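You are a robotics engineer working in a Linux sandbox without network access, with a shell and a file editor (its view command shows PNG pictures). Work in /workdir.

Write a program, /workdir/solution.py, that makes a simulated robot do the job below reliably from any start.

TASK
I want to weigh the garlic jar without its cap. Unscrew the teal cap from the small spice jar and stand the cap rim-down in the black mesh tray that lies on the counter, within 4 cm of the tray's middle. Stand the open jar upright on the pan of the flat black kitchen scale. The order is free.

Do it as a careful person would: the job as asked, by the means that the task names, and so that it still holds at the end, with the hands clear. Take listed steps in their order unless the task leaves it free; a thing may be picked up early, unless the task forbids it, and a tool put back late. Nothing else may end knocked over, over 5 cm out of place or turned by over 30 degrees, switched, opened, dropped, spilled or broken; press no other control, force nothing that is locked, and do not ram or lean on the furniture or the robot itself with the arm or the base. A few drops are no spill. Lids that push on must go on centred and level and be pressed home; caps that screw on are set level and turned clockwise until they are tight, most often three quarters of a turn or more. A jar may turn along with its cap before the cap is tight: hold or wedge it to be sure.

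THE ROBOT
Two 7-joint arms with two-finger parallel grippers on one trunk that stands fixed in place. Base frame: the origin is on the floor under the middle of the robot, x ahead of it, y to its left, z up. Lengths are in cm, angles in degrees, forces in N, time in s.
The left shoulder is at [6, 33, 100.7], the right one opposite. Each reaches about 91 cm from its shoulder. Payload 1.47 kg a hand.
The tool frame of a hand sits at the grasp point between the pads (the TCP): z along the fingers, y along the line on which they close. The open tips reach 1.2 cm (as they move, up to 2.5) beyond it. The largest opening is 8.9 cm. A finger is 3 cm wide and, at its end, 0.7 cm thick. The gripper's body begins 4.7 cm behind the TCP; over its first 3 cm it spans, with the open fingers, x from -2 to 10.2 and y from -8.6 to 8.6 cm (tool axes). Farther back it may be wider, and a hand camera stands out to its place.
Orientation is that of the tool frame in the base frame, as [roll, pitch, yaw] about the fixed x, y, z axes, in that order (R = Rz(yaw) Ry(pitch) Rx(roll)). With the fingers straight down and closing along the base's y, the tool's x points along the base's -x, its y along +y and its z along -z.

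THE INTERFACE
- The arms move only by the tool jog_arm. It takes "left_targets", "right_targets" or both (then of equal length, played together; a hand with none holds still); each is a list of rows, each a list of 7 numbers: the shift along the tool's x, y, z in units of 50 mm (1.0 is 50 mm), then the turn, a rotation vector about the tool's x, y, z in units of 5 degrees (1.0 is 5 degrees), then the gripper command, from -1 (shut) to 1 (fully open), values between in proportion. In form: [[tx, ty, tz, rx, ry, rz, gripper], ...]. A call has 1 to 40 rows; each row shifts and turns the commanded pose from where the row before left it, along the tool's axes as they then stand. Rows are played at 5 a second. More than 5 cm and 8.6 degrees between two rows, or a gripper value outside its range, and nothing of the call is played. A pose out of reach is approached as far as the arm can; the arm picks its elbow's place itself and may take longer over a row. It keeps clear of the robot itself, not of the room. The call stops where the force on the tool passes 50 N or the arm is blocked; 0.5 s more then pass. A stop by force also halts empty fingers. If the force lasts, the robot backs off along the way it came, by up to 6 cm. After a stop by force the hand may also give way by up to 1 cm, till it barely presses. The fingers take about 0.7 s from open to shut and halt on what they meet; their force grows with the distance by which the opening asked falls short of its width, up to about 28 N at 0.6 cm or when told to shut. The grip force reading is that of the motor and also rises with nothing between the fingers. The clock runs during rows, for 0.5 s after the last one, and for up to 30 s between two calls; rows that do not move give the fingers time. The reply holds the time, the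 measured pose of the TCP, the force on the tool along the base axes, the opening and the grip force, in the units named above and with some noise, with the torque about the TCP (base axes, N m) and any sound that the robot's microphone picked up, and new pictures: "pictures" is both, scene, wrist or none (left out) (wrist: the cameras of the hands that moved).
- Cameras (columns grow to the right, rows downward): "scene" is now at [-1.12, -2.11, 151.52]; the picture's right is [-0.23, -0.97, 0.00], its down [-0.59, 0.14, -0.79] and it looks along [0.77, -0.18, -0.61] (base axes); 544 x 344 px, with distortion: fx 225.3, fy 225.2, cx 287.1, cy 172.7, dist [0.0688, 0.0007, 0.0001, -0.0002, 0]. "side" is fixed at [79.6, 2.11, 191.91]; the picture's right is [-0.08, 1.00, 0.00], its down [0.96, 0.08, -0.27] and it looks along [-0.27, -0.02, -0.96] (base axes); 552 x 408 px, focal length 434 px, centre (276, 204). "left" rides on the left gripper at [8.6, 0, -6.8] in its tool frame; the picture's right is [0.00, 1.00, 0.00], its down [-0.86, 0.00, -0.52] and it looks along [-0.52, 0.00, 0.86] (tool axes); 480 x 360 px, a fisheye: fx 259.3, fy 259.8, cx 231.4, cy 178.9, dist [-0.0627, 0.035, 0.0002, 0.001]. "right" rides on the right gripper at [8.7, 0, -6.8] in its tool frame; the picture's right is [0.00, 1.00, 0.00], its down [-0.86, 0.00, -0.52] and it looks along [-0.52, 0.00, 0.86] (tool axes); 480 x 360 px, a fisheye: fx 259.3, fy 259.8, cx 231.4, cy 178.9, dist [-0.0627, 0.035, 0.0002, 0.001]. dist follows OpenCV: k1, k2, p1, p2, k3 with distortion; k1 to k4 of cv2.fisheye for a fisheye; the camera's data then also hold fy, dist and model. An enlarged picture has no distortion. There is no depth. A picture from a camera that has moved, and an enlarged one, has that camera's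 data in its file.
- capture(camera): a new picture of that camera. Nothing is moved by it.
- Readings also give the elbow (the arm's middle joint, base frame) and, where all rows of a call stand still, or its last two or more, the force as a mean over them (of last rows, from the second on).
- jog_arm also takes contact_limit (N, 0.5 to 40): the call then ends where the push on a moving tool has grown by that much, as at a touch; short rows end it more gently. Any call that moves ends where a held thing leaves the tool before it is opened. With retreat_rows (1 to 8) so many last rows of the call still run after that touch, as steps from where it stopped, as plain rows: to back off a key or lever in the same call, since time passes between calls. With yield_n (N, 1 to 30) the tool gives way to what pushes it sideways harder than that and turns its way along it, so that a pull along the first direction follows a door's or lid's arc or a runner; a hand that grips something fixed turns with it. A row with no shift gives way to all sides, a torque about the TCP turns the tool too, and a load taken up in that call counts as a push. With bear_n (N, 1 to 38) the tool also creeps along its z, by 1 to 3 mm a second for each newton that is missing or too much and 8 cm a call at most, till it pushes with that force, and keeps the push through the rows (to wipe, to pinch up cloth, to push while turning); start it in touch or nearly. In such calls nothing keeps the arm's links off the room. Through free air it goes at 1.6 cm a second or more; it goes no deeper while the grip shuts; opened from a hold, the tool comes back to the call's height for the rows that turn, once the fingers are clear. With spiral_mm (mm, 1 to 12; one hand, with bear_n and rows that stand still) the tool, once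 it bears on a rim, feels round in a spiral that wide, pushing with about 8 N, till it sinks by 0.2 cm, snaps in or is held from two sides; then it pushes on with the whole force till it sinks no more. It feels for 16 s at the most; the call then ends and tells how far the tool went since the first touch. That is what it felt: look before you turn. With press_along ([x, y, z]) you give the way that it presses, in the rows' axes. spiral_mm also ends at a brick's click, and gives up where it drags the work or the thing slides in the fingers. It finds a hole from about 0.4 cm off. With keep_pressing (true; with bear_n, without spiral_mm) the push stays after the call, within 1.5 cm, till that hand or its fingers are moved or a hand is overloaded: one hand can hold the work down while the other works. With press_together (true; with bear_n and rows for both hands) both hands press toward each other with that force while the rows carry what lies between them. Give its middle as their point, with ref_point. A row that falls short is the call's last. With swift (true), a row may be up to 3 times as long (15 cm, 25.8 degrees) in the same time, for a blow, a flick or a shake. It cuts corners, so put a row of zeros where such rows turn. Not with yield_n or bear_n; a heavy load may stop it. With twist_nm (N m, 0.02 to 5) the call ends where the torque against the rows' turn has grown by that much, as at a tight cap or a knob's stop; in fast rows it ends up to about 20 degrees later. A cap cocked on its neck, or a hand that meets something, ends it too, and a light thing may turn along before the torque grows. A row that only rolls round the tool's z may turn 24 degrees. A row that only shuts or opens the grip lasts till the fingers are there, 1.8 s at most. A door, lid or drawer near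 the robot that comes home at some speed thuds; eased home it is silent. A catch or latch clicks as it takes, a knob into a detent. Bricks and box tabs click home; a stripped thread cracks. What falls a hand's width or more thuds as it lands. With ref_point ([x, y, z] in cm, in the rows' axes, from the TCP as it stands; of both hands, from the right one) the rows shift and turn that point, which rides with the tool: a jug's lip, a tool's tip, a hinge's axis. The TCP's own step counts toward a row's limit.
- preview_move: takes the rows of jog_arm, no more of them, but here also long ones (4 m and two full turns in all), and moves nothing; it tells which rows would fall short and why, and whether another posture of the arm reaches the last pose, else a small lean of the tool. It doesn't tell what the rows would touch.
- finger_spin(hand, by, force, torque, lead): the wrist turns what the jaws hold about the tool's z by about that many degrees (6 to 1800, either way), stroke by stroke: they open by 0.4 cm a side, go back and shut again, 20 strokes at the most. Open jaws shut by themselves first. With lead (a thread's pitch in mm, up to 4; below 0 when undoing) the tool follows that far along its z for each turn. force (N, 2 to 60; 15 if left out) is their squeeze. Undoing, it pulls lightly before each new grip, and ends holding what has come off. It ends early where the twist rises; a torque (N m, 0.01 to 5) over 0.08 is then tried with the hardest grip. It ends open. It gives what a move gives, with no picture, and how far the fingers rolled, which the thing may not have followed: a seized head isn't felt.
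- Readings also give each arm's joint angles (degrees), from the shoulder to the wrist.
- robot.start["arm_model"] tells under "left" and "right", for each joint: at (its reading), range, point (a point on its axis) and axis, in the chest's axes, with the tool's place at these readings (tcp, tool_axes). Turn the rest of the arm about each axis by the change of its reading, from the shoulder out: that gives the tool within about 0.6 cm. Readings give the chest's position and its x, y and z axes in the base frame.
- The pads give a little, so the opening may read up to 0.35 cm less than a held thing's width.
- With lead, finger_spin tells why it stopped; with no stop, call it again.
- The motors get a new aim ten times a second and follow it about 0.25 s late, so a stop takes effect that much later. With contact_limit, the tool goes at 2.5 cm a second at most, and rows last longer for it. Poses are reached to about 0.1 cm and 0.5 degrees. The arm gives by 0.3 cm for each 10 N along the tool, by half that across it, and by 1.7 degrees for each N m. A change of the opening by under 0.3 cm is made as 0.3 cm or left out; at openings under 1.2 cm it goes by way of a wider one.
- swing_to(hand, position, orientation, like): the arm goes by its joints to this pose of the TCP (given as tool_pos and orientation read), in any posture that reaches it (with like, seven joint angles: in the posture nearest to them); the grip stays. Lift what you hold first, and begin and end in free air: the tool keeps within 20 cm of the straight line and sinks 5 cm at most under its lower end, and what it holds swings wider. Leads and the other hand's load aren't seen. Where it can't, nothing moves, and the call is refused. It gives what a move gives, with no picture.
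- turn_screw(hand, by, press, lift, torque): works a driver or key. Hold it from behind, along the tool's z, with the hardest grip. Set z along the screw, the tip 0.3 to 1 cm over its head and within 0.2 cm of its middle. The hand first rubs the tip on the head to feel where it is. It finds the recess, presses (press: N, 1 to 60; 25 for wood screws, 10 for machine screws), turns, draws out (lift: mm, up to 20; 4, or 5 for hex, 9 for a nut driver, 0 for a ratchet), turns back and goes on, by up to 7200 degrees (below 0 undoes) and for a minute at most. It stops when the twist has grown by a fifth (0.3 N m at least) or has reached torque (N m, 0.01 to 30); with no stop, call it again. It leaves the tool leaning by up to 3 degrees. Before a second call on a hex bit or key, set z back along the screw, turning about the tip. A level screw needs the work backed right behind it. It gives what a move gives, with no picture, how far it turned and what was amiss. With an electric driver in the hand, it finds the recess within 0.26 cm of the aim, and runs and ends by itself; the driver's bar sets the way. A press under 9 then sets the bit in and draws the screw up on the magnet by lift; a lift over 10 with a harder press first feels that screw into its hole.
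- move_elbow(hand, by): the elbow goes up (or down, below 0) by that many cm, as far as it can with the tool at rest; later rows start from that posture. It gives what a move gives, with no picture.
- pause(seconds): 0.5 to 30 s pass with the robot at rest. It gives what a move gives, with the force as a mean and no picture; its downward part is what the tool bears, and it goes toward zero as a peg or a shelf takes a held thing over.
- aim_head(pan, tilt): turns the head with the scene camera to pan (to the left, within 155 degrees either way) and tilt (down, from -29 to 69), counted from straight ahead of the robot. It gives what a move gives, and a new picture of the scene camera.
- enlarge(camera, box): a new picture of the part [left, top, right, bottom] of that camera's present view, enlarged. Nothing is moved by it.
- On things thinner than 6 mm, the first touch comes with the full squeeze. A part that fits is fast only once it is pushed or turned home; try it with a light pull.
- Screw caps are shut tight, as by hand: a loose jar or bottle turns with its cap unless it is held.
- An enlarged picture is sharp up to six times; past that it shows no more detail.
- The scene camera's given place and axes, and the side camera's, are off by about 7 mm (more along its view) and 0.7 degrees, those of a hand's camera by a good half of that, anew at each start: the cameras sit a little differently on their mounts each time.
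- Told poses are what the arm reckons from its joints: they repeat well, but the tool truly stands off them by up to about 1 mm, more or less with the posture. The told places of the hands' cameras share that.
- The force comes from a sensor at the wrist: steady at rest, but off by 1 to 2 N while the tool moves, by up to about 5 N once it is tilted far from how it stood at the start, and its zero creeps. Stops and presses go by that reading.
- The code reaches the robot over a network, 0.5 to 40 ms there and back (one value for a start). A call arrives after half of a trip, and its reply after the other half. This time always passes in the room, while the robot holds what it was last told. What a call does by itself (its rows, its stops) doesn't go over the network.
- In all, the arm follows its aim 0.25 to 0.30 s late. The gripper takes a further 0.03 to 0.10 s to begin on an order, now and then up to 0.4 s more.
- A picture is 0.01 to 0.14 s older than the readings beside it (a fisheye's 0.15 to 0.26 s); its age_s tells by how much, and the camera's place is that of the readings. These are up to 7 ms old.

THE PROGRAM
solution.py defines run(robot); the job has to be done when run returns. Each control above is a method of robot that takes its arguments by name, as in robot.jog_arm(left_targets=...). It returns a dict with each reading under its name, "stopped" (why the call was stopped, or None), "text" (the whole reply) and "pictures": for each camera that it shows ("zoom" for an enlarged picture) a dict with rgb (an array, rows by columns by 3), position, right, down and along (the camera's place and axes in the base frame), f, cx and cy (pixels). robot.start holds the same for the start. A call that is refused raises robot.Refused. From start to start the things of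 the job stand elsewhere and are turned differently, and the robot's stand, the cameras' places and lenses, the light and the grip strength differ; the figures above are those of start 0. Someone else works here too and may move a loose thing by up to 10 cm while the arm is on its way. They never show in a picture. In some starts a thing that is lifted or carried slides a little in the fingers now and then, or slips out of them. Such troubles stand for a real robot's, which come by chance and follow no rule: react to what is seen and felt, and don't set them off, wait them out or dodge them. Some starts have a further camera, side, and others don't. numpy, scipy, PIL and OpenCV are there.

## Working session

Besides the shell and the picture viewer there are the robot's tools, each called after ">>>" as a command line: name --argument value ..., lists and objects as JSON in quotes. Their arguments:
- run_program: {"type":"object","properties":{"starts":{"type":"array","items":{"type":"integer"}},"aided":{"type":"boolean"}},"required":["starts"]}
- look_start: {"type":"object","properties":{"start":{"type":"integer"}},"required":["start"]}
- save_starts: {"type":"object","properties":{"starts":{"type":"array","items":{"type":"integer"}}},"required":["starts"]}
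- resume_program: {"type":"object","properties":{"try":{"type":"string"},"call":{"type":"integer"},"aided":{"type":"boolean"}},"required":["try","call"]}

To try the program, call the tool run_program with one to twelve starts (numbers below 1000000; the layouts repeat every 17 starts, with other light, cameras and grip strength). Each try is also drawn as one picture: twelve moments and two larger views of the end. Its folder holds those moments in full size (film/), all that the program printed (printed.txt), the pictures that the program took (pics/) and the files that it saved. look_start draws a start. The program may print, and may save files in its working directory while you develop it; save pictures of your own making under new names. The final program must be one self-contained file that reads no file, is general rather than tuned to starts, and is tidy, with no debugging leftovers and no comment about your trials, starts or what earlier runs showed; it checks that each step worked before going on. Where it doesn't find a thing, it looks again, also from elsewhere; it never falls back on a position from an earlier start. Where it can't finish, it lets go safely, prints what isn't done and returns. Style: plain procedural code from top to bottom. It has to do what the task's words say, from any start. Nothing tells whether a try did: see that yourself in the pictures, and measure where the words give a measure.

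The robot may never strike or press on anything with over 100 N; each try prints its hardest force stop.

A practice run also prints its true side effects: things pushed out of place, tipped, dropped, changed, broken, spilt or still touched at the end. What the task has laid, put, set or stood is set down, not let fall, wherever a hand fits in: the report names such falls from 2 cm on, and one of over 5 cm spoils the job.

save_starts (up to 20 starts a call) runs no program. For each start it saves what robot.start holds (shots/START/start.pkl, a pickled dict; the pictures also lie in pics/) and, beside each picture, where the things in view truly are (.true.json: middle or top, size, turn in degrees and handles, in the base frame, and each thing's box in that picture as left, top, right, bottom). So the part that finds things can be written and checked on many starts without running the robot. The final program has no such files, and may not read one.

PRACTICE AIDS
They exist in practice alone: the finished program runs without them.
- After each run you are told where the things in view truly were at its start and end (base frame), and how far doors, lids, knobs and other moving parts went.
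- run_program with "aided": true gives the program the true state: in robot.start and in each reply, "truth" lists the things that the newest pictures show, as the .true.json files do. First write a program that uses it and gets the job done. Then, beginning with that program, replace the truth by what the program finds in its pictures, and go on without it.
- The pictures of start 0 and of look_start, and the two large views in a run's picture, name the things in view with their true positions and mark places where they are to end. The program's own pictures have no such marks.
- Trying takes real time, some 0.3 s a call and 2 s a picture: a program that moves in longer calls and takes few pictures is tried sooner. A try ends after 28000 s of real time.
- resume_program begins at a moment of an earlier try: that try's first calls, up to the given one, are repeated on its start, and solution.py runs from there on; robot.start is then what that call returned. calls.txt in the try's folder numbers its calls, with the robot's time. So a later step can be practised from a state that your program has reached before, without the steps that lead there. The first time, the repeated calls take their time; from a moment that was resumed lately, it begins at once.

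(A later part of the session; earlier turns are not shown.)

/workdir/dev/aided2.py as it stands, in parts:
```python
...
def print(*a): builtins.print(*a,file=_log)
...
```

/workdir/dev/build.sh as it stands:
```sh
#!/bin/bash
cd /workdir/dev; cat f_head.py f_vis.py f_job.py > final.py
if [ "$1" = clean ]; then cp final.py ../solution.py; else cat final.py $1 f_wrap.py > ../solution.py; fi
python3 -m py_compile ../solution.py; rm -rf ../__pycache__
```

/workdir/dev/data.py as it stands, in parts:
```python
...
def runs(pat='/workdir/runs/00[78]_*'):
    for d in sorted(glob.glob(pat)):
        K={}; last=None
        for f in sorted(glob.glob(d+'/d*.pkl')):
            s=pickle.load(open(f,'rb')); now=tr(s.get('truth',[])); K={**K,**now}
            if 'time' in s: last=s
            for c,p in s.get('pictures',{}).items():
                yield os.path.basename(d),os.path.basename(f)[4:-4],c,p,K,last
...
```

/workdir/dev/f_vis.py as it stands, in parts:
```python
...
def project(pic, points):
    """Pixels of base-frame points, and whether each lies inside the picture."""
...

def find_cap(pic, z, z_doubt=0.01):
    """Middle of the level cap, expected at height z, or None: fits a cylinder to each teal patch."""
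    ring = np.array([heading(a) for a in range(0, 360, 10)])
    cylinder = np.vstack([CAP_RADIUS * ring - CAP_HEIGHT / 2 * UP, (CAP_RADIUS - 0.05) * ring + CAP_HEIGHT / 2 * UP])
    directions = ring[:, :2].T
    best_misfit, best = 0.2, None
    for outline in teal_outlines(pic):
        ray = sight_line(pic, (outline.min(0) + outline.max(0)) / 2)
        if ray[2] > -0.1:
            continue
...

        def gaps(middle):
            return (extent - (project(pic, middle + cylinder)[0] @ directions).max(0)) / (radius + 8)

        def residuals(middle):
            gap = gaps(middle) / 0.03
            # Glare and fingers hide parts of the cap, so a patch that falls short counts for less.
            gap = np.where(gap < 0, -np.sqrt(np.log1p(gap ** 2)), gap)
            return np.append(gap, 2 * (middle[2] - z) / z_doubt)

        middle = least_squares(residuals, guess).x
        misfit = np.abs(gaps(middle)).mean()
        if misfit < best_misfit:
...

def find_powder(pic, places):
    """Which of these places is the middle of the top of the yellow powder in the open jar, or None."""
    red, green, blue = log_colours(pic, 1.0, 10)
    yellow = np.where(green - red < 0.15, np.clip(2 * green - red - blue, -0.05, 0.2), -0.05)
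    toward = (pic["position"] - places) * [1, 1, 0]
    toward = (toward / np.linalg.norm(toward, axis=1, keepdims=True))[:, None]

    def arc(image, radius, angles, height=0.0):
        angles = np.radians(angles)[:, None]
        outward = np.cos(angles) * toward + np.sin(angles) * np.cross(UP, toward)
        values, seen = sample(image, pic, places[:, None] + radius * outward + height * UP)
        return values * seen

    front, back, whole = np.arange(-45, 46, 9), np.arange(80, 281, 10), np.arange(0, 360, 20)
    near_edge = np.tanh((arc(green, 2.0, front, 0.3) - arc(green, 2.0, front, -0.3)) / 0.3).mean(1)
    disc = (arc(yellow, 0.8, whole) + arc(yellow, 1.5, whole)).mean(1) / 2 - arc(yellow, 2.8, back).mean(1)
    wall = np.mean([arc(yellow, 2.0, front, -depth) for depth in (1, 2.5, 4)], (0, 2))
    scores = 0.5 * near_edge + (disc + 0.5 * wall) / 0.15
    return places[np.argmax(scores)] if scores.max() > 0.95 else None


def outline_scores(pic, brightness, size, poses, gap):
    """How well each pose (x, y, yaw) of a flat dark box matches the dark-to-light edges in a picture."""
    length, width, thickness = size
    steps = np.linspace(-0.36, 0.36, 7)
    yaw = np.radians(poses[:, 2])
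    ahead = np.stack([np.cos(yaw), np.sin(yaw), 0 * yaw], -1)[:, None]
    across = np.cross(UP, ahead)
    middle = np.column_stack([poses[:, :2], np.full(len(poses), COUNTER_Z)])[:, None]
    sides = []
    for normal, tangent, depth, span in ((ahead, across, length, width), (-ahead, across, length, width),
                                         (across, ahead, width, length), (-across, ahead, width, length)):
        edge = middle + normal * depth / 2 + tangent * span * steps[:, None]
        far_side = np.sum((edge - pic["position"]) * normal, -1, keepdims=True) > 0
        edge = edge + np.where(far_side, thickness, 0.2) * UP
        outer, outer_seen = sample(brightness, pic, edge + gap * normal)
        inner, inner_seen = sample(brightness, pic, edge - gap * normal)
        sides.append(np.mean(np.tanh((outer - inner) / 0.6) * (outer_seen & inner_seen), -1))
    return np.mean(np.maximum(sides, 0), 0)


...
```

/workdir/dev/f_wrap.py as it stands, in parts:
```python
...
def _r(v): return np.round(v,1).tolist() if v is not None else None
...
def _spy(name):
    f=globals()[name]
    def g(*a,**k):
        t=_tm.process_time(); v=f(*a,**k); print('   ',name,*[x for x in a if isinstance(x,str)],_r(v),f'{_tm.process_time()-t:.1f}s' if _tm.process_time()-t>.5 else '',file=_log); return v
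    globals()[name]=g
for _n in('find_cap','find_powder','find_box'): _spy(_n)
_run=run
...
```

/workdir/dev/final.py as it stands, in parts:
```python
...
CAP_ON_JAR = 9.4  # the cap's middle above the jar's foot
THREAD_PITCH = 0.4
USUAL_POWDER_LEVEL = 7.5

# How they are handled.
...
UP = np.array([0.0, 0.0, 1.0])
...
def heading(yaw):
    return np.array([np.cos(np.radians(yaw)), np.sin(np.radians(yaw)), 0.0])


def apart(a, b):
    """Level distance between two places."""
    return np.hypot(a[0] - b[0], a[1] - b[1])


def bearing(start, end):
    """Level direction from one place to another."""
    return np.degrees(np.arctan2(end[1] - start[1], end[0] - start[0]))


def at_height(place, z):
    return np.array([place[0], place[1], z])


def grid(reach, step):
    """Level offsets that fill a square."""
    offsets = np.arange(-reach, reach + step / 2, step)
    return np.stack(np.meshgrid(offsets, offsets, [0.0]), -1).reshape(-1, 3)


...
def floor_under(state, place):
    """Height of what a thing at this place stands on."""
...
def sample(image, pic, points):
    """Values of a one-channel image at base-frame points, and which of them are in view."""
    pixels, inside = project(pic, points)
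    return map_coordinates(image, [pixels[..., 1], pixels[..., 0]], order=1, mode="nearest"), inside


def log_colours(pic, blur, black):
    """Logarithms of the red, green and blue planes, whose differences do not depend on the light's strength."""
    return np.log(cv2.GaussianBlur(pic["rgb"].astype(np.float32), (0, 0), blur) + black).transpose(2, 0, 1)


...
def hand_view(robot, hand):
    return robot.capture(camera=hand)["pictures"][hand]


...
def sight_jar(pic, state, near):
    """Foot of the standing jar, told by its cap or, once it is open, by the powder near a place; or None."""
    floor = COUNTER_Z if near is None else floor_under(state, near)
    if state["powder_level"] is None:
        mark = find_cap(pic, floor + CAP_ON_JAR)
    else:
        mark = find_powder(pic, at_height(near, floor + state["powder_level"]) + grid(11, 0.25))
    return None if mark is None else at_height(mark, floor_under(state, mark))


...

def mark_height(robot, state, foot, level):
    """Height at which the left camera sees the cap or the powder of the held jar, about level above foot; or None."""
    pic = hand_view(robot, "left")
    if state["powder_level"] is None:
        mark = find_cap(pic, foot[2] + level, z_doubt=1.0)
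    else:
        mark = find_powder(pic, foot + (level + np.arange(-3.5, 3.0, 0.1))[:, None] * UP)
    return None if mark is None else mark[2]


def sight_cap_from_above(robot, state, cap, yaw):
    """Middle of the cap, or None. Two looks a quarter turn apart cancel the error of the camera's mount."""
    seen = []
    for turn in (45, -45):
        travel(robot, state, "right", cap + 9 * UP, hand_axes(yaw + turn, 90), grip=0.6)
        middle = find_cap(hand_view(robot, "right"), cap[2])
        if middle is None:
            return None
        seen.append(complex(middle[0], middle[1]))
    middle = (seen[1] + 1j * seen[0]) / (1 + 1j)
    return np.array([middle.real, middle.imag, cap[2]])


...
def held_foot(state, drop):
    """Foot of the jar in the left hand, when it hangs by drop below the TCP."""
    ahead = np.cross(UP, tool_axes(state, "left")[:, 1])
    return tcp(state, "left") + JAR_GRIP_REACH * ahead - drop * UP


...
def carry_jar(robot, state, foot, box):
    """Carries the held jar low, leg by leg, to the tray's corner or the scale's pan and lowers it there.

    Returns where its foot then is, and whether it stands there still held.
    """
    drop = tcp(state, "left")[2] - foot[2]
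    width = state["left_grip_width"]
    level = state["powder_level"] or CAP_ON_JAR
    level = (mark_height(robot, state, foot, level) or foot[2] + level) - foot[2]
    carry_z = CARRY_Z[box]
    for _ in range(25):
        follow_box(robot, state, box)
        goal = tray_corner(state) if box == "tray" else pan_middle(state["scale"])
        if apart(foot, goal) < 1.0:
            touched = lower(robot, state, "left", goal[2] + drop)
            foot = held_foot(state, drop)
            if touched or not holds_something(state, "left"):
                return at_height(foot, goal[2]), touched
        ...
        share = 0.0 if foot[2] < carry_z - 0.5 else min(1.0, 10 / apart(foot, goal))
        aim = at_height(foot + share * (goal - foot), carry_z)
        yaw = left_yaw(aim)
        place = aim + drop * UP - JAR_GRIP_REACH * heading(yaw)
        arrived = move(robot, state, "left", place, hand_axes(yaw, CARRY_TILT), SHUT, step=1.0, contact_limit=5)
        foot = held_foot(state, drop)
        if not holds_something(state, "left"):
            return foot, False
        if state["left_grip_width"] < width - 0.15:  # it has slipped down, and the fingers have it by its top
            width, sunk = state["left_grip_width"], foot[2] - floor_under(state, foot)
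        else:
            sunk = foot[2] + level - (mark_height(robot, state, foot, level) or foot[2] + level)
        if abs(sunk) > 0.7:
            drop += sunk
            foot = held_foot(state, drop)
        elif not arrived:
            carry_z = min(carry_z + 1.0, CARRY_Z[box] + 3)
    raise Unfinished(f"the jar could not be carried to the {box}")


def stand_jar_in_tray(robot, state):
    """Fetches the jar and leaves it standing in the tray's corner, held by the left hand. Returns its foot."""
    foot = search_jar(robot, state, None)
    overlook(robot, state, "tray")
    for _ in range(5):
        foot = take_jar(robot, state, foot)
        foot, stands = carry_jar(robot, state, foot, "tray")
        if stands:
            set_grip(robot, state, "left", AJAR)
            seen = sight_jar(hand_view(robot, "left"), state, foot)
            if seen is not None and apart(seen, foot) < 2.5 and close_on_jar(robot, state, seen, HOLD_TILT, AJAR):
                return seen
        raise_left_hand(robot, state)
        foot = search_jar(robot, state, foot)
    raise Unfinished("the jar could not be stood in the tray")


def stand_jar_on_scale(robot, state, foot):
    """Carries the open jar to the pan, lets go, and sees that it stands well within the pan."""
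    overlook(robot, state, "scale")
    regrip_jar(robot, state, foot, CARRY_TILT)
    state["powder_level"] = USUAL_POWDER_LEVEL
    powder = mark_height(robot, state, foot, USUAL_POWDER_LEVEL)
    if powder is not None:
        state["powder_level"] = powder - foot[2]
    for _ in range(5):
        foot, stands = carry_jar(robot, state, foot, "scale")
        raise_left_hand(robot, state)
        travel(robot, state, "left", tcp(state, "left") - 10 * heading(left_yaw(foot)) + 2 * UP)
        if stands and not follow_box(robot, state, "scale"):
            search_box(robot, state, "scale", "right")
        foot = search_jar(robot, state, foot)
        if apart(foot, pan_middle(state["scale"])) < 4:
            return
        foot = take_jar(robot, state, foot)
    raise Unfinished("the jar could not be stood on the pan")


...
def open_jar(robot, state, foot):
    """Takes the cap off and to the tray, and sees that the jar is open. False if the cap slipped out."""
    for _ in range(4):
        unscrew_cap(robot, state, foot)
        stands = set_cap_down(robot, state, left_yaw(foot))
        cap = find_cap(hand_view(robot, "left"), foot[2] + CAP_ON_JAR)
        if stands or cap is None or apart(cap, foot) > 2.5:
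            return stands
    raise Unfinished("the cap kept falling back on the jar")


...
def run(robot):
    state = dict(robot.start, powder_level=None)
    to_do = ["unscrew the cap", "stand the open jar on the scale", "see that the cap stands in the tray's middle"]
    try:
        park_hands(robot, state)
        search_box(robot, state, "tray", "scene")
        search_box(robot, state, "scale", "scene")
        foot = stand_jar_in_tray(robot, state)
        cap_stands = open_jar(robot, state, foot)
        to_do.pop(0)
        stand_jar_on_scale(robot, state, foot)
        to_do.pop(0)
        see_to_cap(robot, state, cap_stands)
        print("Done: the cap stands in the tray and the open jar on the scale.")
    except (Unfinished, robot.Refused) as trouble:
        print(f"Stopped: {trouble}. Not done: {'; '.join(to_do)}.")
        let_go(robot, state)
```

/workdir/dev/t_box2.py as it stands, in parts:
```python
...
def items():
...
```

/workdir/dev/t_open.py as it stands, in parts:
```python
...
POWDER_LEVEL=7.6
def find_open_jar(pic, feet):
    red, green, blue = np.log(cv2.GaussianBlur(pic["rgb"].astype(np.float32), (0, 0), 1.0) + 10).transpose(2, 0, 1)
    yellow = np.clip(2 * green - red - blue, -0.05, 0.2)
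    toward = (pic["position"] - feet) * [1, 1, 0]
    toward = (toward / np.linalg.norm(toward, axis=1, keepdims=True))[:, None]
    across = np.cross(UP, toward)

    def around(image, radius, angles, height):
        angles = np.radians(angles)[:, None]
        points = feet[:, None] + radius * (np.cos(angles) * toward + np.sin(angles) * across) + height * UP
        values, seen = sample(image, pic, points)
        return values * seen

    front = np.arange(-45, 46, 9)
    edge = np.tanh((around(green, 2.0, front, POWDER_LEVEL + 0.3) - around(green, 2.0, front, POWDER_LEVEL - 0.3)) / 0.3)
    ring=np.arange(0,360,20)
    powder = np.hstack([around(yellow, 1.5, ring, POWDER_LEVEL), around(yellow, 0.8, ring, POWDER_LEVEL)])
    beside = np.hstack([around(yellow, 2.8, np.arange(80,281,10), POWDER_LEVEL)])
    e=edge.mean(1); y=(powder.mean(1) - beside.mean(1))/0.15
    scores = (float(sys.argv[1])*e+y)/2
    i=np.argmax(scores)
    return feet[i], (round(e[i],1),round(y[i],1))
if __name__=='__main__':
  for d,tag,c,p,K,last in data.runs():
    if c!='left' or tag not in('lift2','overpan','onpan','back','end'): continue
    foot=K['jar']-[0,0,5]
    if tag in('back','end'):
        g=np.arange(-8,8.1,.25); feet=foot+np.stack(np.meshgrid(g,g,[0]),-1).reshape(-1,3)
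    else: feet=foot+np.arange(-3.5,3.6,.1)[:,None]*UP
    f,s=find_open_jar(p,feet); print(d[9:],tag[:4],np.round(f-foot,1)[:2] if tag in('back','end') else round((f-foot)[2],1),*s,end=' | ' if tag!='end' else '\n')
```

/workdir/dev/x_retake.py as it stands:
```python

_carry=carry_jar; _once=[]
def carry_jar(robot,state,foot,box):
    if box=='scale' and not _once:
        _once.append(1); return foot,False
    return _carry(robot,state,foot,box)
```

```bash
cd /workdir/dev && cat > t_oj1.py <<'E'
import numpy as np,pickle,cv2
from multiprocessing import Pool
from final import *
def feats(pic,feet):
    red, green, blue = log_colours(pic, 1.0, 10)
    yellow = np.where(green - red < 0.15, np.clip(2 * green - red - blue, -0.05, 0.2), -0.05)/.15
    lin=cv2.GaussianBlur(pic['rgb'][...,1].astype(np.float32),(0,0),1.0)
    lg=np.log(lin+40)
    edge=np.hypot(*np.gradient(lg)); edge=np.tanh(cv2.GaussianBlur(edge,(0,0),1.0)/.1)
    toward = (pic["position"] - feet) * [1, 1, 0]
    toward = (toward / np.linalg.norm(toward, axis=1, keepdims=True))[:, None]
    def arc(image, radius, angles, height):
        angles = np.radians(angles)[:, None]
        outward = np.cos(angles) * toward + np.sin(angles) * np.cross(UP, toward)
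        values, seen = sample(image, pic, feet[:, None] + radius * outward + height * UP)
        return values * seen
    front, back, whole, sides = np.arange(-45, 46, 15), np.arange(90, 271, 20), np.arange(0, 360, 15), np.array([-90,90])
    F={}
    F['ringE']=arc(edge,1.65,whole,10).mean(1)
    F['ringEb']=arc(edge,1.65,back,10).mean(1)
    F['outE']=arc(edge,2.3,back,10).mean(1)
    F['inE']=arc(edge,1.1,whole,10).mean(1)
    F['ridge']=np.tanh((2*arc(lg,1.6,whole,10)-arc(lg,1.25,whole,10)-arc(lg,1.95,whole,10))/.3).mean(1)
    F['stepb']=np.tanh((arc(lg,1.6,back,10)-arc(lg,2.1,back,10))/.2).mean(1)
    F['stepabs']=np.tanh(np.abs(arc(lg,1.6,back,10)-arc(lg,2.1,back,10))/.2).mean(1)
    F['wall']=np.mean([arc(yellow,2,front,h) for h in (1.5,3,4.5,6)],(0,2))
    F['beside']=np.mean([arc(yellow,2.8,sides,h) for h in (1,2.5,4,5.5,7)],(0,2))
    F['inside']=np.mean([arc(yellow,1.6,sides,h) for h in (1,2.5,4,5.5,7)],(0,2))
    F['disc']=(arc(yellow,.8,whole,7)+arc(yellow,1.5,whole,7)).mean(1)/2
    F['behind']=arc(yellow,2.8,back,7.3).mean(1)
    F['mouthY']=arc(yellow,1.3,back,10).mean(1)
    F['foot']=np.tanh((arc(green,2,front,.5)-arc(green,2,front,-.7))/.5).mean(1)
    F['belowY']=arc(yellow,2,front,-1.2).mean(1)
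    F['sideB']=np.mean([np.tanh((arc(green,1.7,sides,h)-arc(green,2.6,sides,h))/.5) for h in (1,2.5,4,5.5,7)],(0,2))
    F['neckE']=np.mean([arc(edge,1.75,front,h) for h in (8.6,9.0,9.4)],(0,2))
    F['wallE']=np.mean([arc(edge,2,front,h) for h in (1.5,3,4.5,6)],(0,2))
    return F
def one(s):
    d,tag,c,held,p,foot=s; held=held or 'mark' in tag or 'open_jar' in tag
    if held:
        off=np.vstack([grid(.4,.4)+z*UP for z in np.arange(-4,3,.15)]); err=np.abs(off[:,2])
    else: off=grid(10,.3); err=np.linalg.norm(off,axis=1)
    F=feats(p,foot+off)
    return (d,tag,c,held,off,err,np.array(list(F.values()),np.float32),list(F))
if __name__=='__main__':
    S=pickle.load(open('/tmp/S.pkl','rb'))
    with Pool(4) as P: T=P.map(one,S)
    pickle.dump(T,open('/tmp/T.pkl','wb'))
E
cat > t_oj2.py <<'E'
import numpy as np,pickle,sys
from scipy.optimize import minimize
from scipy.special import logsumexp
T=pickle.load(open('/tmp/T.pkl','rb')); N=T[0][7]
def group(t): return 'held' if t[3] else t[2]+('/tray' if 'take' in t[1] else '')
tol={'held':.6,'left':.9,'left/tray':.8,'scene':2.5,'right':1.2}
cnt={g:sum(group(t)==g for t in T) for g in tol}
def fit(use):
    idx=[N.index(u) for u in use]
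    def L(w):
        l=.002*w@w; g=.004*w
        for t in T:
            X=t[6][idx]; s=w@X; ok=t[5]<tol[group(t)]; k=(.3 if group(t)=='scene' else 1)/cnt[group(t)]
            a=logsumexp(s); b=logsumexp(s[ok]); l+=k*(a-b); g=g+k*(X@np.exp(s-a)-X[:,ok]@np.exp(s[ok]-b))
        return l,g
    r=minimize(L,np.zeros(len(idx)),jac=True,method='L-BFGS-B',options=dict(maxiter=60)); return dict(zip(use,r.x)),r.fun
def report(W):
    w=np.array([W.get(n,0) for n in N]); line=''
    for g in tol:
        ts=[t for t in T if group(t)==g]
        if not ts: continue
        e=[t[5][np.argmax(w@t[6])] for t in ts]; far=[t[5]>2.2*tol[g] for t in ts]
        m=[(w@t[6])[~f].max()-(w@t[6])[f].max() for t,f in zip(ts,far)]
        line+=f' {g} e{np.median(e):.1f}/{max(e):.1f} m{min(m):.2f} s{min((w@t[6]).max() for t in ts):.1f} |'
    print({k:round(float(v),1) for k,v in W.items()},'\n  ',line)
if __name__=='__main__':
    W,l=fit(N); print(l); report(W)
    use=[]
    for k in range(7):
        best=min((fit(use+[n])[1],n) for n in N if n not in use); use.append(best[1]); print(round(best[0],2),end=' '); report(fit(use)[0])
E
time python3 t_oj1.py && time python3 t_oj2.py
```

```text
0.9813271145435235
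{'ringE': 4.3, 'ringEb': 1.8, 'outE': -2.2, 'inE': -1.0, 'ridge': 2.7, 'stepb': 1.0, 'stepabs': 2.1, 'wall': 0.7, 'beside': -1.9, 'inside': 4.4, 'disc': 5.1, 'behind': -3.7, 'mouthY': 0.1, 'foot': 5.2, 'belowY': -1.3, 'sideB': 2.8, 'neckE': 1.5, 'wallE': -1.6} 
    held e0.2/1.4 m-1.59 s13.0 | left e0.5/1.3 m4.57 s13.8 | left/tray e0.6/1.0 m1.52 s14.9 | scene e1.4/3.0 m3.32 s15.2 |
4.2 {'disc': 12.4} 
    held e1.5/3.4 m-0.43 s9.8 | left e0.7/13.8 m-1.28 s9.0 | left/tray e0.8/1.7 m0.06 s9.8 | scene e2.1/10.5 m-0.02 s8.5 |
2.23 {'disc': 9.2, 'foot': 7.9} 
    held e1.2/4.0 m-3.73 s7.6 | left e0.4/1.1 m0.32 s8.7 | left/tray e0.4/1.0 m3.84 s14.1 | scene e1.5/3.1 m0.24 s11.8 |
1.64 {'disc': 10.4, 'foot': 7.5, 'behind': -6.9} 
    held e0.3/2.1 m-0.85 s9.0 | left e0.4/1.2 m2.20 s11.2 | left/tray e0.4/0.9 m3.11 s13.3 | scene e1.5/3.2 m2.33 s13.6 |
1.42 {'disc': 9.2, 'foot': 6.4, 'behind': -7.0, 'stepabs': 6.1} 
    held e0.3/2.2 m-1.19 s11.8 | left e0.4/1.3 m2.23 s13.8 | left/tray e0.5/1.4 m2.94 s14.7 | scene e1.4/3.0 m1.73 s14.1 |
1.3 {'disc': 9.3, 'foot': 6.3, 'behind': -6.7, 'stepabs': 4.9, 'ridge': 3.9} 
    held e0.3/2.2 m-1.43 s11.6 | left e0.4/1.3 m2.58 s13.3 | left/tray e0.6/1.0 m2.74 s14.4 | scene e1.4/3.0 m1.73 s13.9 |
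1.18 {'disc': 6.8, 'foot': 6.0, 'behind': -5.5, 'stepabs': 4.8, 'ridge': 4.0, 'inside': 5.5} 
    held e0.3/2.2 m-1.34 s13.1 | left e0.4/1.3 m2.89 s14.2 | left/tray e0.6/1.0 m2.02 s18.4 | scene e1.4/3.0 m2.74 s13.9 |
1.11 {'disc': 5.9, 'foot': 6.1, 'behind': -5.2, 'stepabs': 3.4, 'ridge': 3.9, 'inside': 4.9, 'ringE': 4.9} 
    held e0.3/2.1 m-1.87 s13.3 | left e0.4/1.3 m3.57 s15.6 | left/tray e0.6/1.0 m1.28 s18.9 | scene e1.4/3.0 m2.40 s16.6 |
real	0m16.586s
user	0m29.742s
sys	0m0.961s

real	1m10.376s
user	1m55.555s
sys	0m0.316s
```

```bash
cd /workdir/dev && cat > t_oj3.py <<'E'
import t_oj2 as M, numpy as np
from t_oj2 import *
allT=list(M.T); H=[t for t in allT if t[3]]
def rel(W):
    w=np.array([W.get(n,0) for n in N]); out=[]; bias=[]; sc=[]
    for d in sorted({t[0] for t in H}):
        z=[]
        for t in H:
            if t[0]==d:
                s=w@t[6]; z.append(t[4][np.argmax(s),2]); sc.append(s.max())
        out+=list(np.abs(np.array(z)-z[0])[1:]); bias.append(np.median(z))
    print('    held, against first look: p50 %.2f p95 %.2f max %.2f; bias %.1f..%.1f; min score %.1f'%(*np.percentile(out,[50,95,100]),min(bias),max(bias),min(sc)))
M.T[:]=H
use=[]
for k in range(5):
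    best=min((fit(use+[n])[1],n) for n in N if n not in use); use.append(best[1]); W=fit(use)[0]; print(round(best[0],2),end=' '); report(W); rel(W)
M.T[:]=allT
for W in (dict(disc=1,behind=-1,ringE=1,outE=-.5,ridge=.5,foot=.5,inside=.5),dict(disc=1,behind=-.7,ringE=1,ridge=.5,foot=.5,stepabs=.5),dict(disc=1,behind=-.7,ringE=1,ridge=.5,stepabs=.5)):
    report(W); rel(W)
E
python3 t_oj3.py
```

```text
1.39 {'inside': 9.4} 
    held e0.7/2.7 m-0.64 s5.2 |
    held, against first look: p50 0.45 p95 2.44 max 3.30; bias -1.4..2.6; min score 5.2
1.2 {'inside': 7.6, 'ringE': 8.1} 
    held e0.3/2.1 m-0.77 s8.3 |
    held, against first look: p50 0.15 p95 1.35 max 2.40; bias -1.5..0.6; min score 8.3
0.98 {'inside': 5.8, 'ringE': 9.6, 'behind': -4.3} 
    held e0.2/2.6 m-0.81 s8.9 |
    held, against first look: p50 0.15 p95 0.90 max 3.00; bias -0.6..0.6; min score 8.9
0.77 {'inside': 3.0, 'ringE': 6.0, 'behind': -6.5, 'disc': 5.2} 
    held e0.3/1.8 m-0.14 s9.3 |
    held, against first look: p50 0.15 p95 0.79 max 1.35; bias -0.6..0.6; min score 9.3
0.72 {'inside': 3.1, 'ringE': 5.4, 'behind': -6.6, 'disc': 5.1, 'stepabs': 4.0} 
    held e0.3/1.0 m0.23 s11.3 |
    held, against first look: p50 0.15 p95 0.60 max 0.75; bias -0.6..0.6; min score 11.3
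{'disc': 1.0, 'behind': -1.0, 'ringE': 1.0, 'outE': -0.5, 'ridge': 0.5, 'foot': 0.5, 'inside': 0.5} 
    held e0.2/1.4 m-0.26 s1.6 | left e0.5/1.3 m0.32 s1.9 | left/tray e0.6/2.3 m-0.06 s2.0 | scene e1.5/3.5 m0.32 s1.8 |
    held, against first look: p50 0.15 p95 0.75 max 1.65; bias -0.7..0.8; min score 1.6
{'disc': 1.0, 'behind': -0.7, 'ringE': 1.0, 'ridge': 0.5, 'foot': 0.5, 'stepabs': 0.5} 
    held e0.3/2.1 m-0.23 s1.8 | left e0.4/1.3 m0.29 s1.9 | left/tray e0.6/2.3 m-0.10 s2.0 | scene e1.7/3.1 m0.26 s2.1 |
    held, against first look: p50 0.15 p95 0.79 max 2.10; bias -0.7..0.6; min score 1.8
{'disc': 1.0, 'behind': -0.7, 'ringE': 1.0, 'ridge': 0.5, 'stepabs': 0.5} 
    held e0.3/1.2 m0.04 s1.7 | left e0.6/3.0 m-0.10 s1.7 | left/tray e0.6/2.3 m-0.42 s1.8 | scene e1.4/3.3 m0.25 s1.8 |
    held, against first look: p50 0.15 p95 0.79 max 1.20; bias -0.7..0.6; min score 1.7
```

```bash
cd /workdir/dev && cat > t_sl2.py <<'E'
import numpy as np,pickle,data,os
from final import *
if not os.path.exists('/tmp/H.pkl'):
    H={}
    for d,tag,c,p,K,last in data.runs('/workdir/runs/0[01][029]_*'):
        if c=='left' and 'mark_h' in tag: H.setdefault((d,K['lid'][2]<94),[]).append((p,K['jar']-[0,0,5],K['jartilt']))
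    pickle.dump(H,open('/tmp/H.pkl','wb'))
H=pickle.load(open('/tmp/H.pkl','rb'))
def pattern(pic,feet,mode):
    img=log_colours(pic,1.0,20)[1]
    toward=heading(bearing(feet[0],pic['position']))
    around=np.array([heading(bearing(feet[0],pic['position'])+a) for a in range(-50,51,10)])
    hs=np.arange(mode[0],10.3,.1); r=np.interp(hs,[7.6,8.4],[2.1,1.85])
    v,_=sample(img,pic,feet[:,None,None]+(r[:,None,None]*around+hs[:,None,None]*UP))
    if mode[1]=='prof': v=v.mean(2,keepdims=True)
    k=mode[2]
    v=(v[:,k:]-v[:,:-k]) if k else v
    if mode[3]: v=np.tanh(v/mode[3])
    v=v.reshape(len(feet),-1); v=v-v.mean(1,keepdims=True)
    return v/np.linalg.norm(v,axis=1,keepdims=True)
rng=np.random.default_rng(0)
zs=np.arange(-3.5,1.01,.1)
for mode in ((2,'2d',3,0),(2,'2d',3,.15),(2,'2d',5,.2),(4,'2d',3,.15),(2,'prof',3,.15),(2,'2d',0,0)):
  line=str(mode)
  for opened in (False,True):
    E=[];C=[];big=[]
    for (d,o),L in H.items():
        if o!=opened: continue
        p0,f0,_=L[0]; B0=np.array([p0['right'],p0['down'],p0['along']])
        f0e=f0+[*rng.normal(0,.3,2),0]
        ref=pattern(p0,f0e[None],mode)[0]; loc=B0@(f0e-p0['position'])
        for p,f,t in L[1:]:
            B=np.array([p['right'],p['down'],p['along']]); fe=p['position']+B.T@loc
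            if abs(B[2,2]-B0[2,2])>.02: continue
            s=pattern(p,fe+zs[:,None]*UP,mode)@ref; true=f[2]-fe[2]
            E.append(zs[s.argmax()]-true); C.append(s.max()); big.append(true<-.8)
    E=np.abs(E); big=np.array(big); C=np.array(C)
    line+=f' | open={opened} n{len(E)} slid{big.sum()} err p50 {np.median(E):.2f} max {E.max():.2f} (slid {E[big].max() if big.any() else 0:.2f}) ncc min {C.min():.2f} slid-min {C[big].min() if big.any() else 0:.2f}'
  print(line)
E
python3 t_sl2.py
```

```text
(2, '2d', 3, 0) | open=False n94 slid10 err p50 0.10 max 1.24 (slid 1.24) ncc min 0.20 slid-min 0.20 | open=True n135 slid6 err p50 0.07 max 2.88 (slid 1.18) ncc min 0.17 slid-min 0.17
(2, '2d', 3, 0.15) | open=False n94 slid10 err p50 0.08 max 0.55 (slid 0.20) ncc min 0.33 slid-min 0.33 | open=True n135 slid6 err p50 0.05 max 2.89 (slid 0.65) ncc min 0.27 slid-min 0.30
(2, '2d', 5, 0.2) | open=False n94 slid10 err p50 0.10 max 0.55 (slid 0.49) ncc min 0.33 slid-min 0.33 | open=True n135 slid6 err p50 0.06 max 3.01 (slid 2.29) ncc min 0.19 slid-min 0.19
(4, '2d', 3, 0.15) | open=False n94 slid10 err p50 0.09 max 0.55 (slid 0.41) ncc min 0.32 slid-min 0.32 | open=True n135 slid6 err p50 0.06 max 2.79 (slid 0.79) ncc min 0.20 slid-min 0.20
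(2, 'prof', 3, 0.15) | open=False n94 slid10 err p50 0.12 max 1.98 (slid 1.98) ncc min 0.25 slid-min 0.25 | open=True n135 slid6 err p50 0.06 max 3.09 (slid 0.45) ncc min 0.44 slid-min 0.44
(2, '2d', 0, 0) | open=False n94 slid10 err p50 0.12 max 2.18 (slid 2.18) ncc min -0.11 slid-min -0.01 | open=True n135 slid6 err p50 0.06 max 3.51 (slid 3.39) ncc min 0.21 slid-min 0.21
```

```bash
cd /workdir/dev && python3 - <<'E'
s=open('t_sl2.py').read()
a=s.index("        p0,f0,_=L[0]"); b=s.index("            B=np.array([p['right']")
s=s[:a]+'''        for (p0,f0,_),(p,f,t) in zip(L,L[1:]):
            B0=np.array([p0['right'],p0['down'],p0['along']]); f0e=f0+[*rng.normal(0,.3,2),0]
            ref=pattern(p0,f0e[None],mode)[0]; loc=B0@(f0e-p0['position'])
            if np.linalg.norm(p0['position']-p['position'])>14: continue
'''+s[b:]
s=s.replace("(2,'2d',3,0),(2,'2d',3,.15),(2,'2d',5,.2),(4,'2d',3,.15),(2,'prof',3,.15),(2,'2d',0,0)","(2,'2d',3,.15),(2,'2d',3,.05),(1,'2d',2,.1),(4,'2d',3,.15),(2,'prof',3,.15)")
s=s.replace("  print(line)","  print(line)\nprint(np.round(np.sort(E)[-6:],1),np.round(C[big],2),np.round(np.sort(C)[:6],2))")
open('t_sl3.py','w').write(s)
E
python3 t_sl3.py
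```

```text
(2, '2d', 3, 0.15) | open=False n94 slid2 err p50 0.08 max 0.72 (slid 0.27) ncc min 0.36 slid-min 0.36 | open=True n135 slid1 err p50 0.04 max 1.76 (slid 0.11) ncc min 0.08 slid-min 0.63
(2, '2d', 3, 0.05) | open=False n94 slid2 err p50 0.07 max 0.72 (slid 0.19) ncc min 0.22 slid-min 0.22 | open=True n135 slid1 err p50 0.04 max 3.26 (slid 0.19) ncc min 0.18 slid-min 0.40
(1, '2d', 2, 0.1) | open=False n94 slid2 err p50 0.07 max 0.72 (slid 0.29) ncc min 0.33 slid-min 0.33 | open=True n135 slid1 err p50 0.03 max 3.46 (slid 0.21) ncc min 0.12 slid-min 0.44
(4, '2d', 3, 0.15) | open=False n94 slid2 err p50 0.08 max 0.82 (slid 0.19) ncc min 0.35 slid-min 0.35 | open=True n135 slid1 err p50 0.03 max 2.76 (slid 0.19) ncc min 0.29 slid-min 0.57
(2, 'prof', 3, 0.15) | open=False n94 slid2 err p50 0.09 max 0.72 (slid 0.29) ncc min 0.37 slid-min 0.37 | open=True n135 slid1 err p50 0.05 max 2.76 (slid 0.21) ncc min 0.38 slid-min 0.86
[0.4 0.4 0.4 0.5 0.5 2.8] [0.86] [0.38 0.41 0.46 0.47 0.5  0.58]
```

```bash
cd /workdir/dev && sed -i "s/for mode in (.*):/for mode in ((2,'2d',3,.15),):/; s/big.append(true<-.8)/big.append(true<-.8)\n            if abs(E[-1])>.5 or C[-1]<.45: print(d,o,np.round([E[-1],true,C[-1]],2),np.round(f0,1),np.round(f,1))/" t_sl3.py && python3 t_sl3.py
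```

```text
010_start27 False [-0.27 -1.33  0.36] [43.9 25.  91. ] [43.9 24.9 93.5]
010_start31 False [ 0.72 -0.12  0.59] [50.7 11.5 94.9] [50.   1.4 94.7]
012_start103 True [-0.05  0.05  0.21] [65.5  3.8 95.2] [73.  10.2 95.2]
012_start106 True [-1.76 -0.04  0.08] [50.1 -8.9 91.5] [49.7 -9.  91.5]
012_start106 True [-0.69 -0.41  0.63] [57.2 -2.7 96.4] [64.6  3.8 94.9]
012_start109 True [-0.55 -0.05  0.52] [ 43.2 -11.   91.5] [ 42.9 -11.1  91.5]
(2, '2d', 3, 0.15) | open=False n94 slid2 err p50 0.08 max 0.72 (slid 0.27) ncc min 0.36 slid-min 0.36 | open=True n135 slid1 err p50 0.04 max 1.76 (slid 0.11) ncc min 0.08 slid-min 0.63
[0.2 0.3 0.4 0.5 0.7 1.8] [0.63] [0.08 0.21 0.5  0.52 0.53 0.54]
```

```bash
cd /workdir/dev && python3 - <<'E'
def sub(path, pairs):
    s=open(path).read()
    for a,b in pairs:
        assert s.count(a)==1,(path,a,s.count(a))
        s=s.replace(a,b)
    open(path,'w').write(s)
def cut(s,a,b):
    i=s.index(a); j=s.index(b,i); return s[i:j]
v=open('f_vis.py').read(); s=open('f_job.py').read()
sub('f_head.py',[('USUAL_POWDER_LEVEL = 7.5\n','POWDER_LEVEL = 7.0\n')])
sub('f_vis.py',[
(cut(v,'def find_powder','def outline_scores'),'''def find_open_jar(pic, feet):
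    """Which of these places is the foot of the open jar, or None: a disc of yellow powder above a bright foot."""
    red, green, blue = log_colours(pic, 1.0, 10)
    yellow = np.where(green - red < 0.15, np.clip(2 * green - red - blue, -0.05, 0.2), -0.05) / 0.15
    toward = (pic["position"] - feet) * [1, 1, 0]
    toward = (toward / np.linalg.norm(toward, axis=1, keepdims=True))[:, None]

    def arc(image, radius, angles, height):
        angles = np.radians(angles)[:, None]
        outward = np.cos(angles) * toward + np.sin(angles) * np.cross(UP, toward)
        values, seen = sample(image, pic, feet[:, None] + radius * outward + height * UP)
        return values * seen

    front, back, whole = np.arange(-45, 46, 15), np.arange(90, 271, 20), np.arange(0, 360, 15)
    disc = (arc(yellow, 0.8, whole, POWDER_LEVEL) + arc(yellow, 1.5, whole, POWDER_LEVEL)).mean(1) / 2
    beyond = arc(yellow, 2.8, back, POWDER_LEVEL + 0.3).mean(1)
    foot_edge = np.tanh((arc(green, 2.0, front, 0.5) - arc(green, 2.0, front, -0.7)) / 0.5).mean(1)
    scores = disc + 0.7 * (foot_edge - beyond)
    return feet[np.argmax(scores)] if scores.max() > 0.9 else None


def jar_patterns(pic, feet):
    """The light and dark bands on the near side of a jar, for each of these places of its foot, as unit vectors."""
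    heights = np.arange(2, 10.3, 0.1)[:, None, None]
    outward = np.array([heading(bearing(feet[0], pic["position"]) + a) for a in range(-50, 51, 10)])
    surface = np.interp(heights, [7.6, 8.4], [2.1, 1.85]) * outward + heights * UP
    values = sample(log_colours(pic, 1.0, 20)[1], pic, feet[:, None, None] + surface)[0]
    bands = np.tanh((values[:, 3:] - values[:, :-3]) / 0.15).reshape(len(feet), -1)
    return bands / np.linalg.norm(bands, axis=1, keepdims=True)


'''),
('''def find_cap(pic, z, z_doubt=0.01):
    """Middle of the level cap, expected at height z, or None''','''def find_cap(pic, z):
    """Middle of the level cap, which is at height z, or None'''),
('''        def gaps(middle):
            return (extent - (project(pic, middle + cylinder)[0] @ directions).max(0)) / (radius + 8)

        def residuals(middle):
            gap = gaps(middle) / 0.03
            # Glare and fingers hide parts of the cap, so a patch that falls short counts for less.
            gap = np.where(gap < 0, -np.sqrt(np.log1p(gap ** 2)), gap)
            return np.append(gap, 2 * (middle[2] - z) / z_doubt)

        middle = least_squares(residuals, guess).x
''','''        def gaps(middle):
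            return (extent - (project(pic, at_height(middle, z) + cylinder)[0] @ directions).max(0)) / (radius + 8)

        def residuals(middle):
            # Glare and fingers hide parts of the cap, so a patch that falls short counts for less.
            gap = gaps(middle) / 0.03
            return np.where(gap < 0, -np.sqrt(np.log1p(gap ** 2)), gap)

        middle = at_height(least_squares(residuals, guess[:2]).x, z)
'''),
])
sub('f_job.py',[
('''    if state["powder_level"] is None:
        mark = find_cap(pic, floor + CAP_ON_JAR)
    else:
        mark = find_powder(pic, at_height(near, floor + state["powder_level"]) + grid(11, 0.25))
    return None if mark is None else at_height(mark, floor_under(state, mark))
''','''    if state["jar_open"]:
        seen = find_open_jar(pic, at_height(near, floor) + grid(11, 0.25))
    else:
        seen = find_cap(pic, floor + CAP_ON_JAR)
    return None if seen is None else at_height(seen, floor_under(state, seen))
'''),
(cut(s,'def mark_height','def sight_cap_from_above'),'''def sight_slide(robot, foot, pattern):
    """How far the held jar has slid down from foot since it showed that pattern, and its present pattern."""
    slides = np.arange(0, 3.5, 0.1)
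    patterns = jar_patterns(hand_view(robot, "left"), foot - slides[:, None] * UP)
    matches = np.zeros(len(slides)) if pattern is None else patterns @ pattern
    best = np.argmax(matches)
    if matches[best] < 0.3 or slides[best] < 0.5:
        best = 0
    return slides[best], patterns[best]


'''),
('''    level = state["powder_level"] or CAP_ON_JAR
    level = (mark_height(robot, state, foot, level) or foot[2] + level) - foot[2]
''','''    _, pattern = sight_slide(robot, held_foot(state, drop), None)
'''),
(cut(s,'        if state["left_grip_width"] < width - 0.15','            carry_z = min('),'''        if state["left_grip_width"] < width - 0.15:  # it has slipped down, and the fingers have it by its top
            width, slide, pattern = state["left_grip_width"], foot[2] - floor_under(state, foot), None
        else:
            slide, pattern = sight_slide(robot, foot, pattern)
        drop += slide
        foot = held_foot(state, drop)
        if not arrived and slide == 0:
'''),
(cut(s,'    state["powder_level"] = USUAL','    for _ in range(5):\n        foot, stands = carry_jar(robot, state, foot, "scale")'),''),
('powder_level=None','jar_open=False'),
('''        if stands or cap is None or apart(cap, foot) > 2.5:
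            return stands''','''        if stands or cap is None or apart(cap, foot) > 2.5:
            state["jar_open"] = True
            return stands'''),
])
s=open('f_wrap.py').read()
s=s.replace("for _n in('find_cap','find_powder','find_box'): _spy(_n)","for _n in('find_cap','find_open_jar','find_box','sight_slide'): _spy(_n)").replace("_r(v),f'{_tm","_r(v[0] if name=='sight_slide' else v),f'{_tm")
open('f_wrap.py','w').write(s)
E
./build.sh x_retake.py; sed -n '/^def carry_jar/,/^def stand_jar_in_tray/p' final.py; cat > t_oj4.py <<'E'
import pickle,numpy as np,glob,final as F
S=pickle.load(open('/tmp/S.pkl','rb')); R={}
for d,tag,c,held,p,foot in S:
    if held or 'mark' in tag or 'open_jar' in tag: continue
    x=F.find_open_jar(p,foot+F.grid(11,.25)); R.setdefault(c,[]).append(99 if x is None else F.apart(x,foot))
    x=F.find_open_jar(p,foot+[0,-17,0]+F.grid(11,.25)); R.setdefault(c+'-absent',[]).append(0 if x is None else 1)
print({c:(len(v),np.round([np.mean(v),max(v)],2)) for c,v in R.items()})
for s,n,near in((106,88,[50.7,-7.4,91.5]),(103,82,[49.7,-9,91.5]),(109,113,[47.1,-8.6,91.5]),(109,115,[47.1,-8.6,91.5]),(109,117,[47.1,-8.6,91.5])):
    c,p=list(pickle.load(open(glob.glob(f'../runs/011_start{s}/d{n:03d}_*')[0],'rb'))['pictures'].items())[0]
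    print(np.round(F.find_open_jar(p,near+F.grid(11,.25))-near,1),end='')
E
python3 t_oj4.py
```

```text
def carry_jar(robot, state, foot, box):
    """Carries the held jar low, leg by leg, to the tray's corner or the scale's pan and lowers it there.

    Returns where its foot then is, and whether it stands there still held.
    """
    drop = tcp(state, "left")[2] - foot[2]
    width = state["left_grip_width"]
    _, pattern = sight_slide(robot, held_foot(state, drop), None)
    carry_z = CARRY_Z[box]
    for _ in range(25):
        follow_box(robot, state, box)
        goal = tray_corner(state) if box == "tray" else pan_middle(state["scale"])
        if apart(foot, goal) < 1.0:
            touched = lower(robot, state, "left", goal[2] + drop)
            foot = held_foot(state, drop)
            if touched or not holds_something(state, "left"):
                return at_height(foot, goal[2]), touched
            search_box(robot, state, box, "right")
        share = 0.0 if foot[2] < carry_z - 0.5 else min(1.0, 10 / apart(foot, goal))
        aim = at_height(foot + share * (goal - foot), carry_z)
        yaw = left_yaw(aim)
        place = aim + drop * UP - JAR_GRIP_REACH * heading(yaw)
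        arrived = move(robot, state, "left", place, hand_axes(yaw, CARRY_TILT), SHUT, step=1.0, contact_limit=5)
        foot = held_foot(state, drop)
        if not holds_something(state, "left"):
            return foot, False
        if state["left_grip_width"] < width - 0.15:  # it has slipped down, and the fingers have it by its top
            width, slide, pattern = state["left_grip_width"], foot[2] - floor_under(state, foot), None
        else:
            slide, pattern = sight_slide(robot, foot, pattern)
        drop += slide
        foot = held_foot(state, drop)
        if not arrived and slide == 0:
            carry_z = min(carry_z + 1.0, CARRY_Z[box] + 3)
    raise Unfinished(f"the jar could not be carried to the {box}")


def stand_jar_in_tray(robot, state):
{'left': (71, array([0.49, 1.5 ])), 'left-absent': (71, array([0.27, 1.  ])), 'scene': (34, array([1.61, 3.29])), 'scene-absent': (34, array([0.32, 1.  ]))}
[-0.2  0.   0. ][-0.2 -0.2  0. ][0.2 0.  0. ][0.  0.8 0. ][0.2 0.  0. ]
```

```bash
cd /workdir/dev && ./build.sh && cat > summ.py <<'E'
import sys,glob,re,os
for d in sorted(glob.glob('/workdir/runs/'+sys.argv[1]+'_*'),key=lambda s:int(s.split('start')[1])):
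    L=open(d+'/log.txt').read().splitlines(); ev=[]; w={}
    for l in L:
        m=re.match(r'(\d+) ([\d.]+) (\S+) ([LR]) (\[.*?\]) w ([\d.]+) F (\[.*?\])(.*)',l)
        if m:
            n,t,who,h,p,wd,f,stop=m.groups(); wd=float(wd)
            if h in w and w[h]<5 and wd<w[h]-.15: ev.append(f'{n}:{who.split("/")[0]} {h} width {w[h]}->{wd} at {p}')
            elif 'STOP' in stop and not who.startswith('lower'): ev.append(f'{n}:{who.split("/")[0]} {h} stop {p} {stop.split(": ")[-1][:25]}')
            w[h]=wd
        elif 'sight_slide' in l and float(l.split()[1])>0: ev.append('slide '+l.split()[1])
        elif l.strip().startswith('find_') and 'None' in l and 'find_cap' not in l: ev.append(l.strip().replace('find_','').replace(' None','?')[:12])
    takes=sum('set_grip/close_on_jar/take_jar' in l for l in L); appr=sum(bool(re.match(r'\d+ [\d.]+ take_jar L',l)) for l in L)
    strokes=sum('set_grip/unscrew_cap' in l for l in L)
    print(os.path.basename(d)[9:],f'approaches {appr} takes {takes} strokes {(strokes+1)//2} caps {sum("lower/set_cap" in l for l in L)} |','; '.join(ev),'|',open(d+'/printed.txt').read().strip()[:90].replace('Done: the cap stands in the tray and the open jar on the scale.','Done'))
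E
```

```text
(no output)
```

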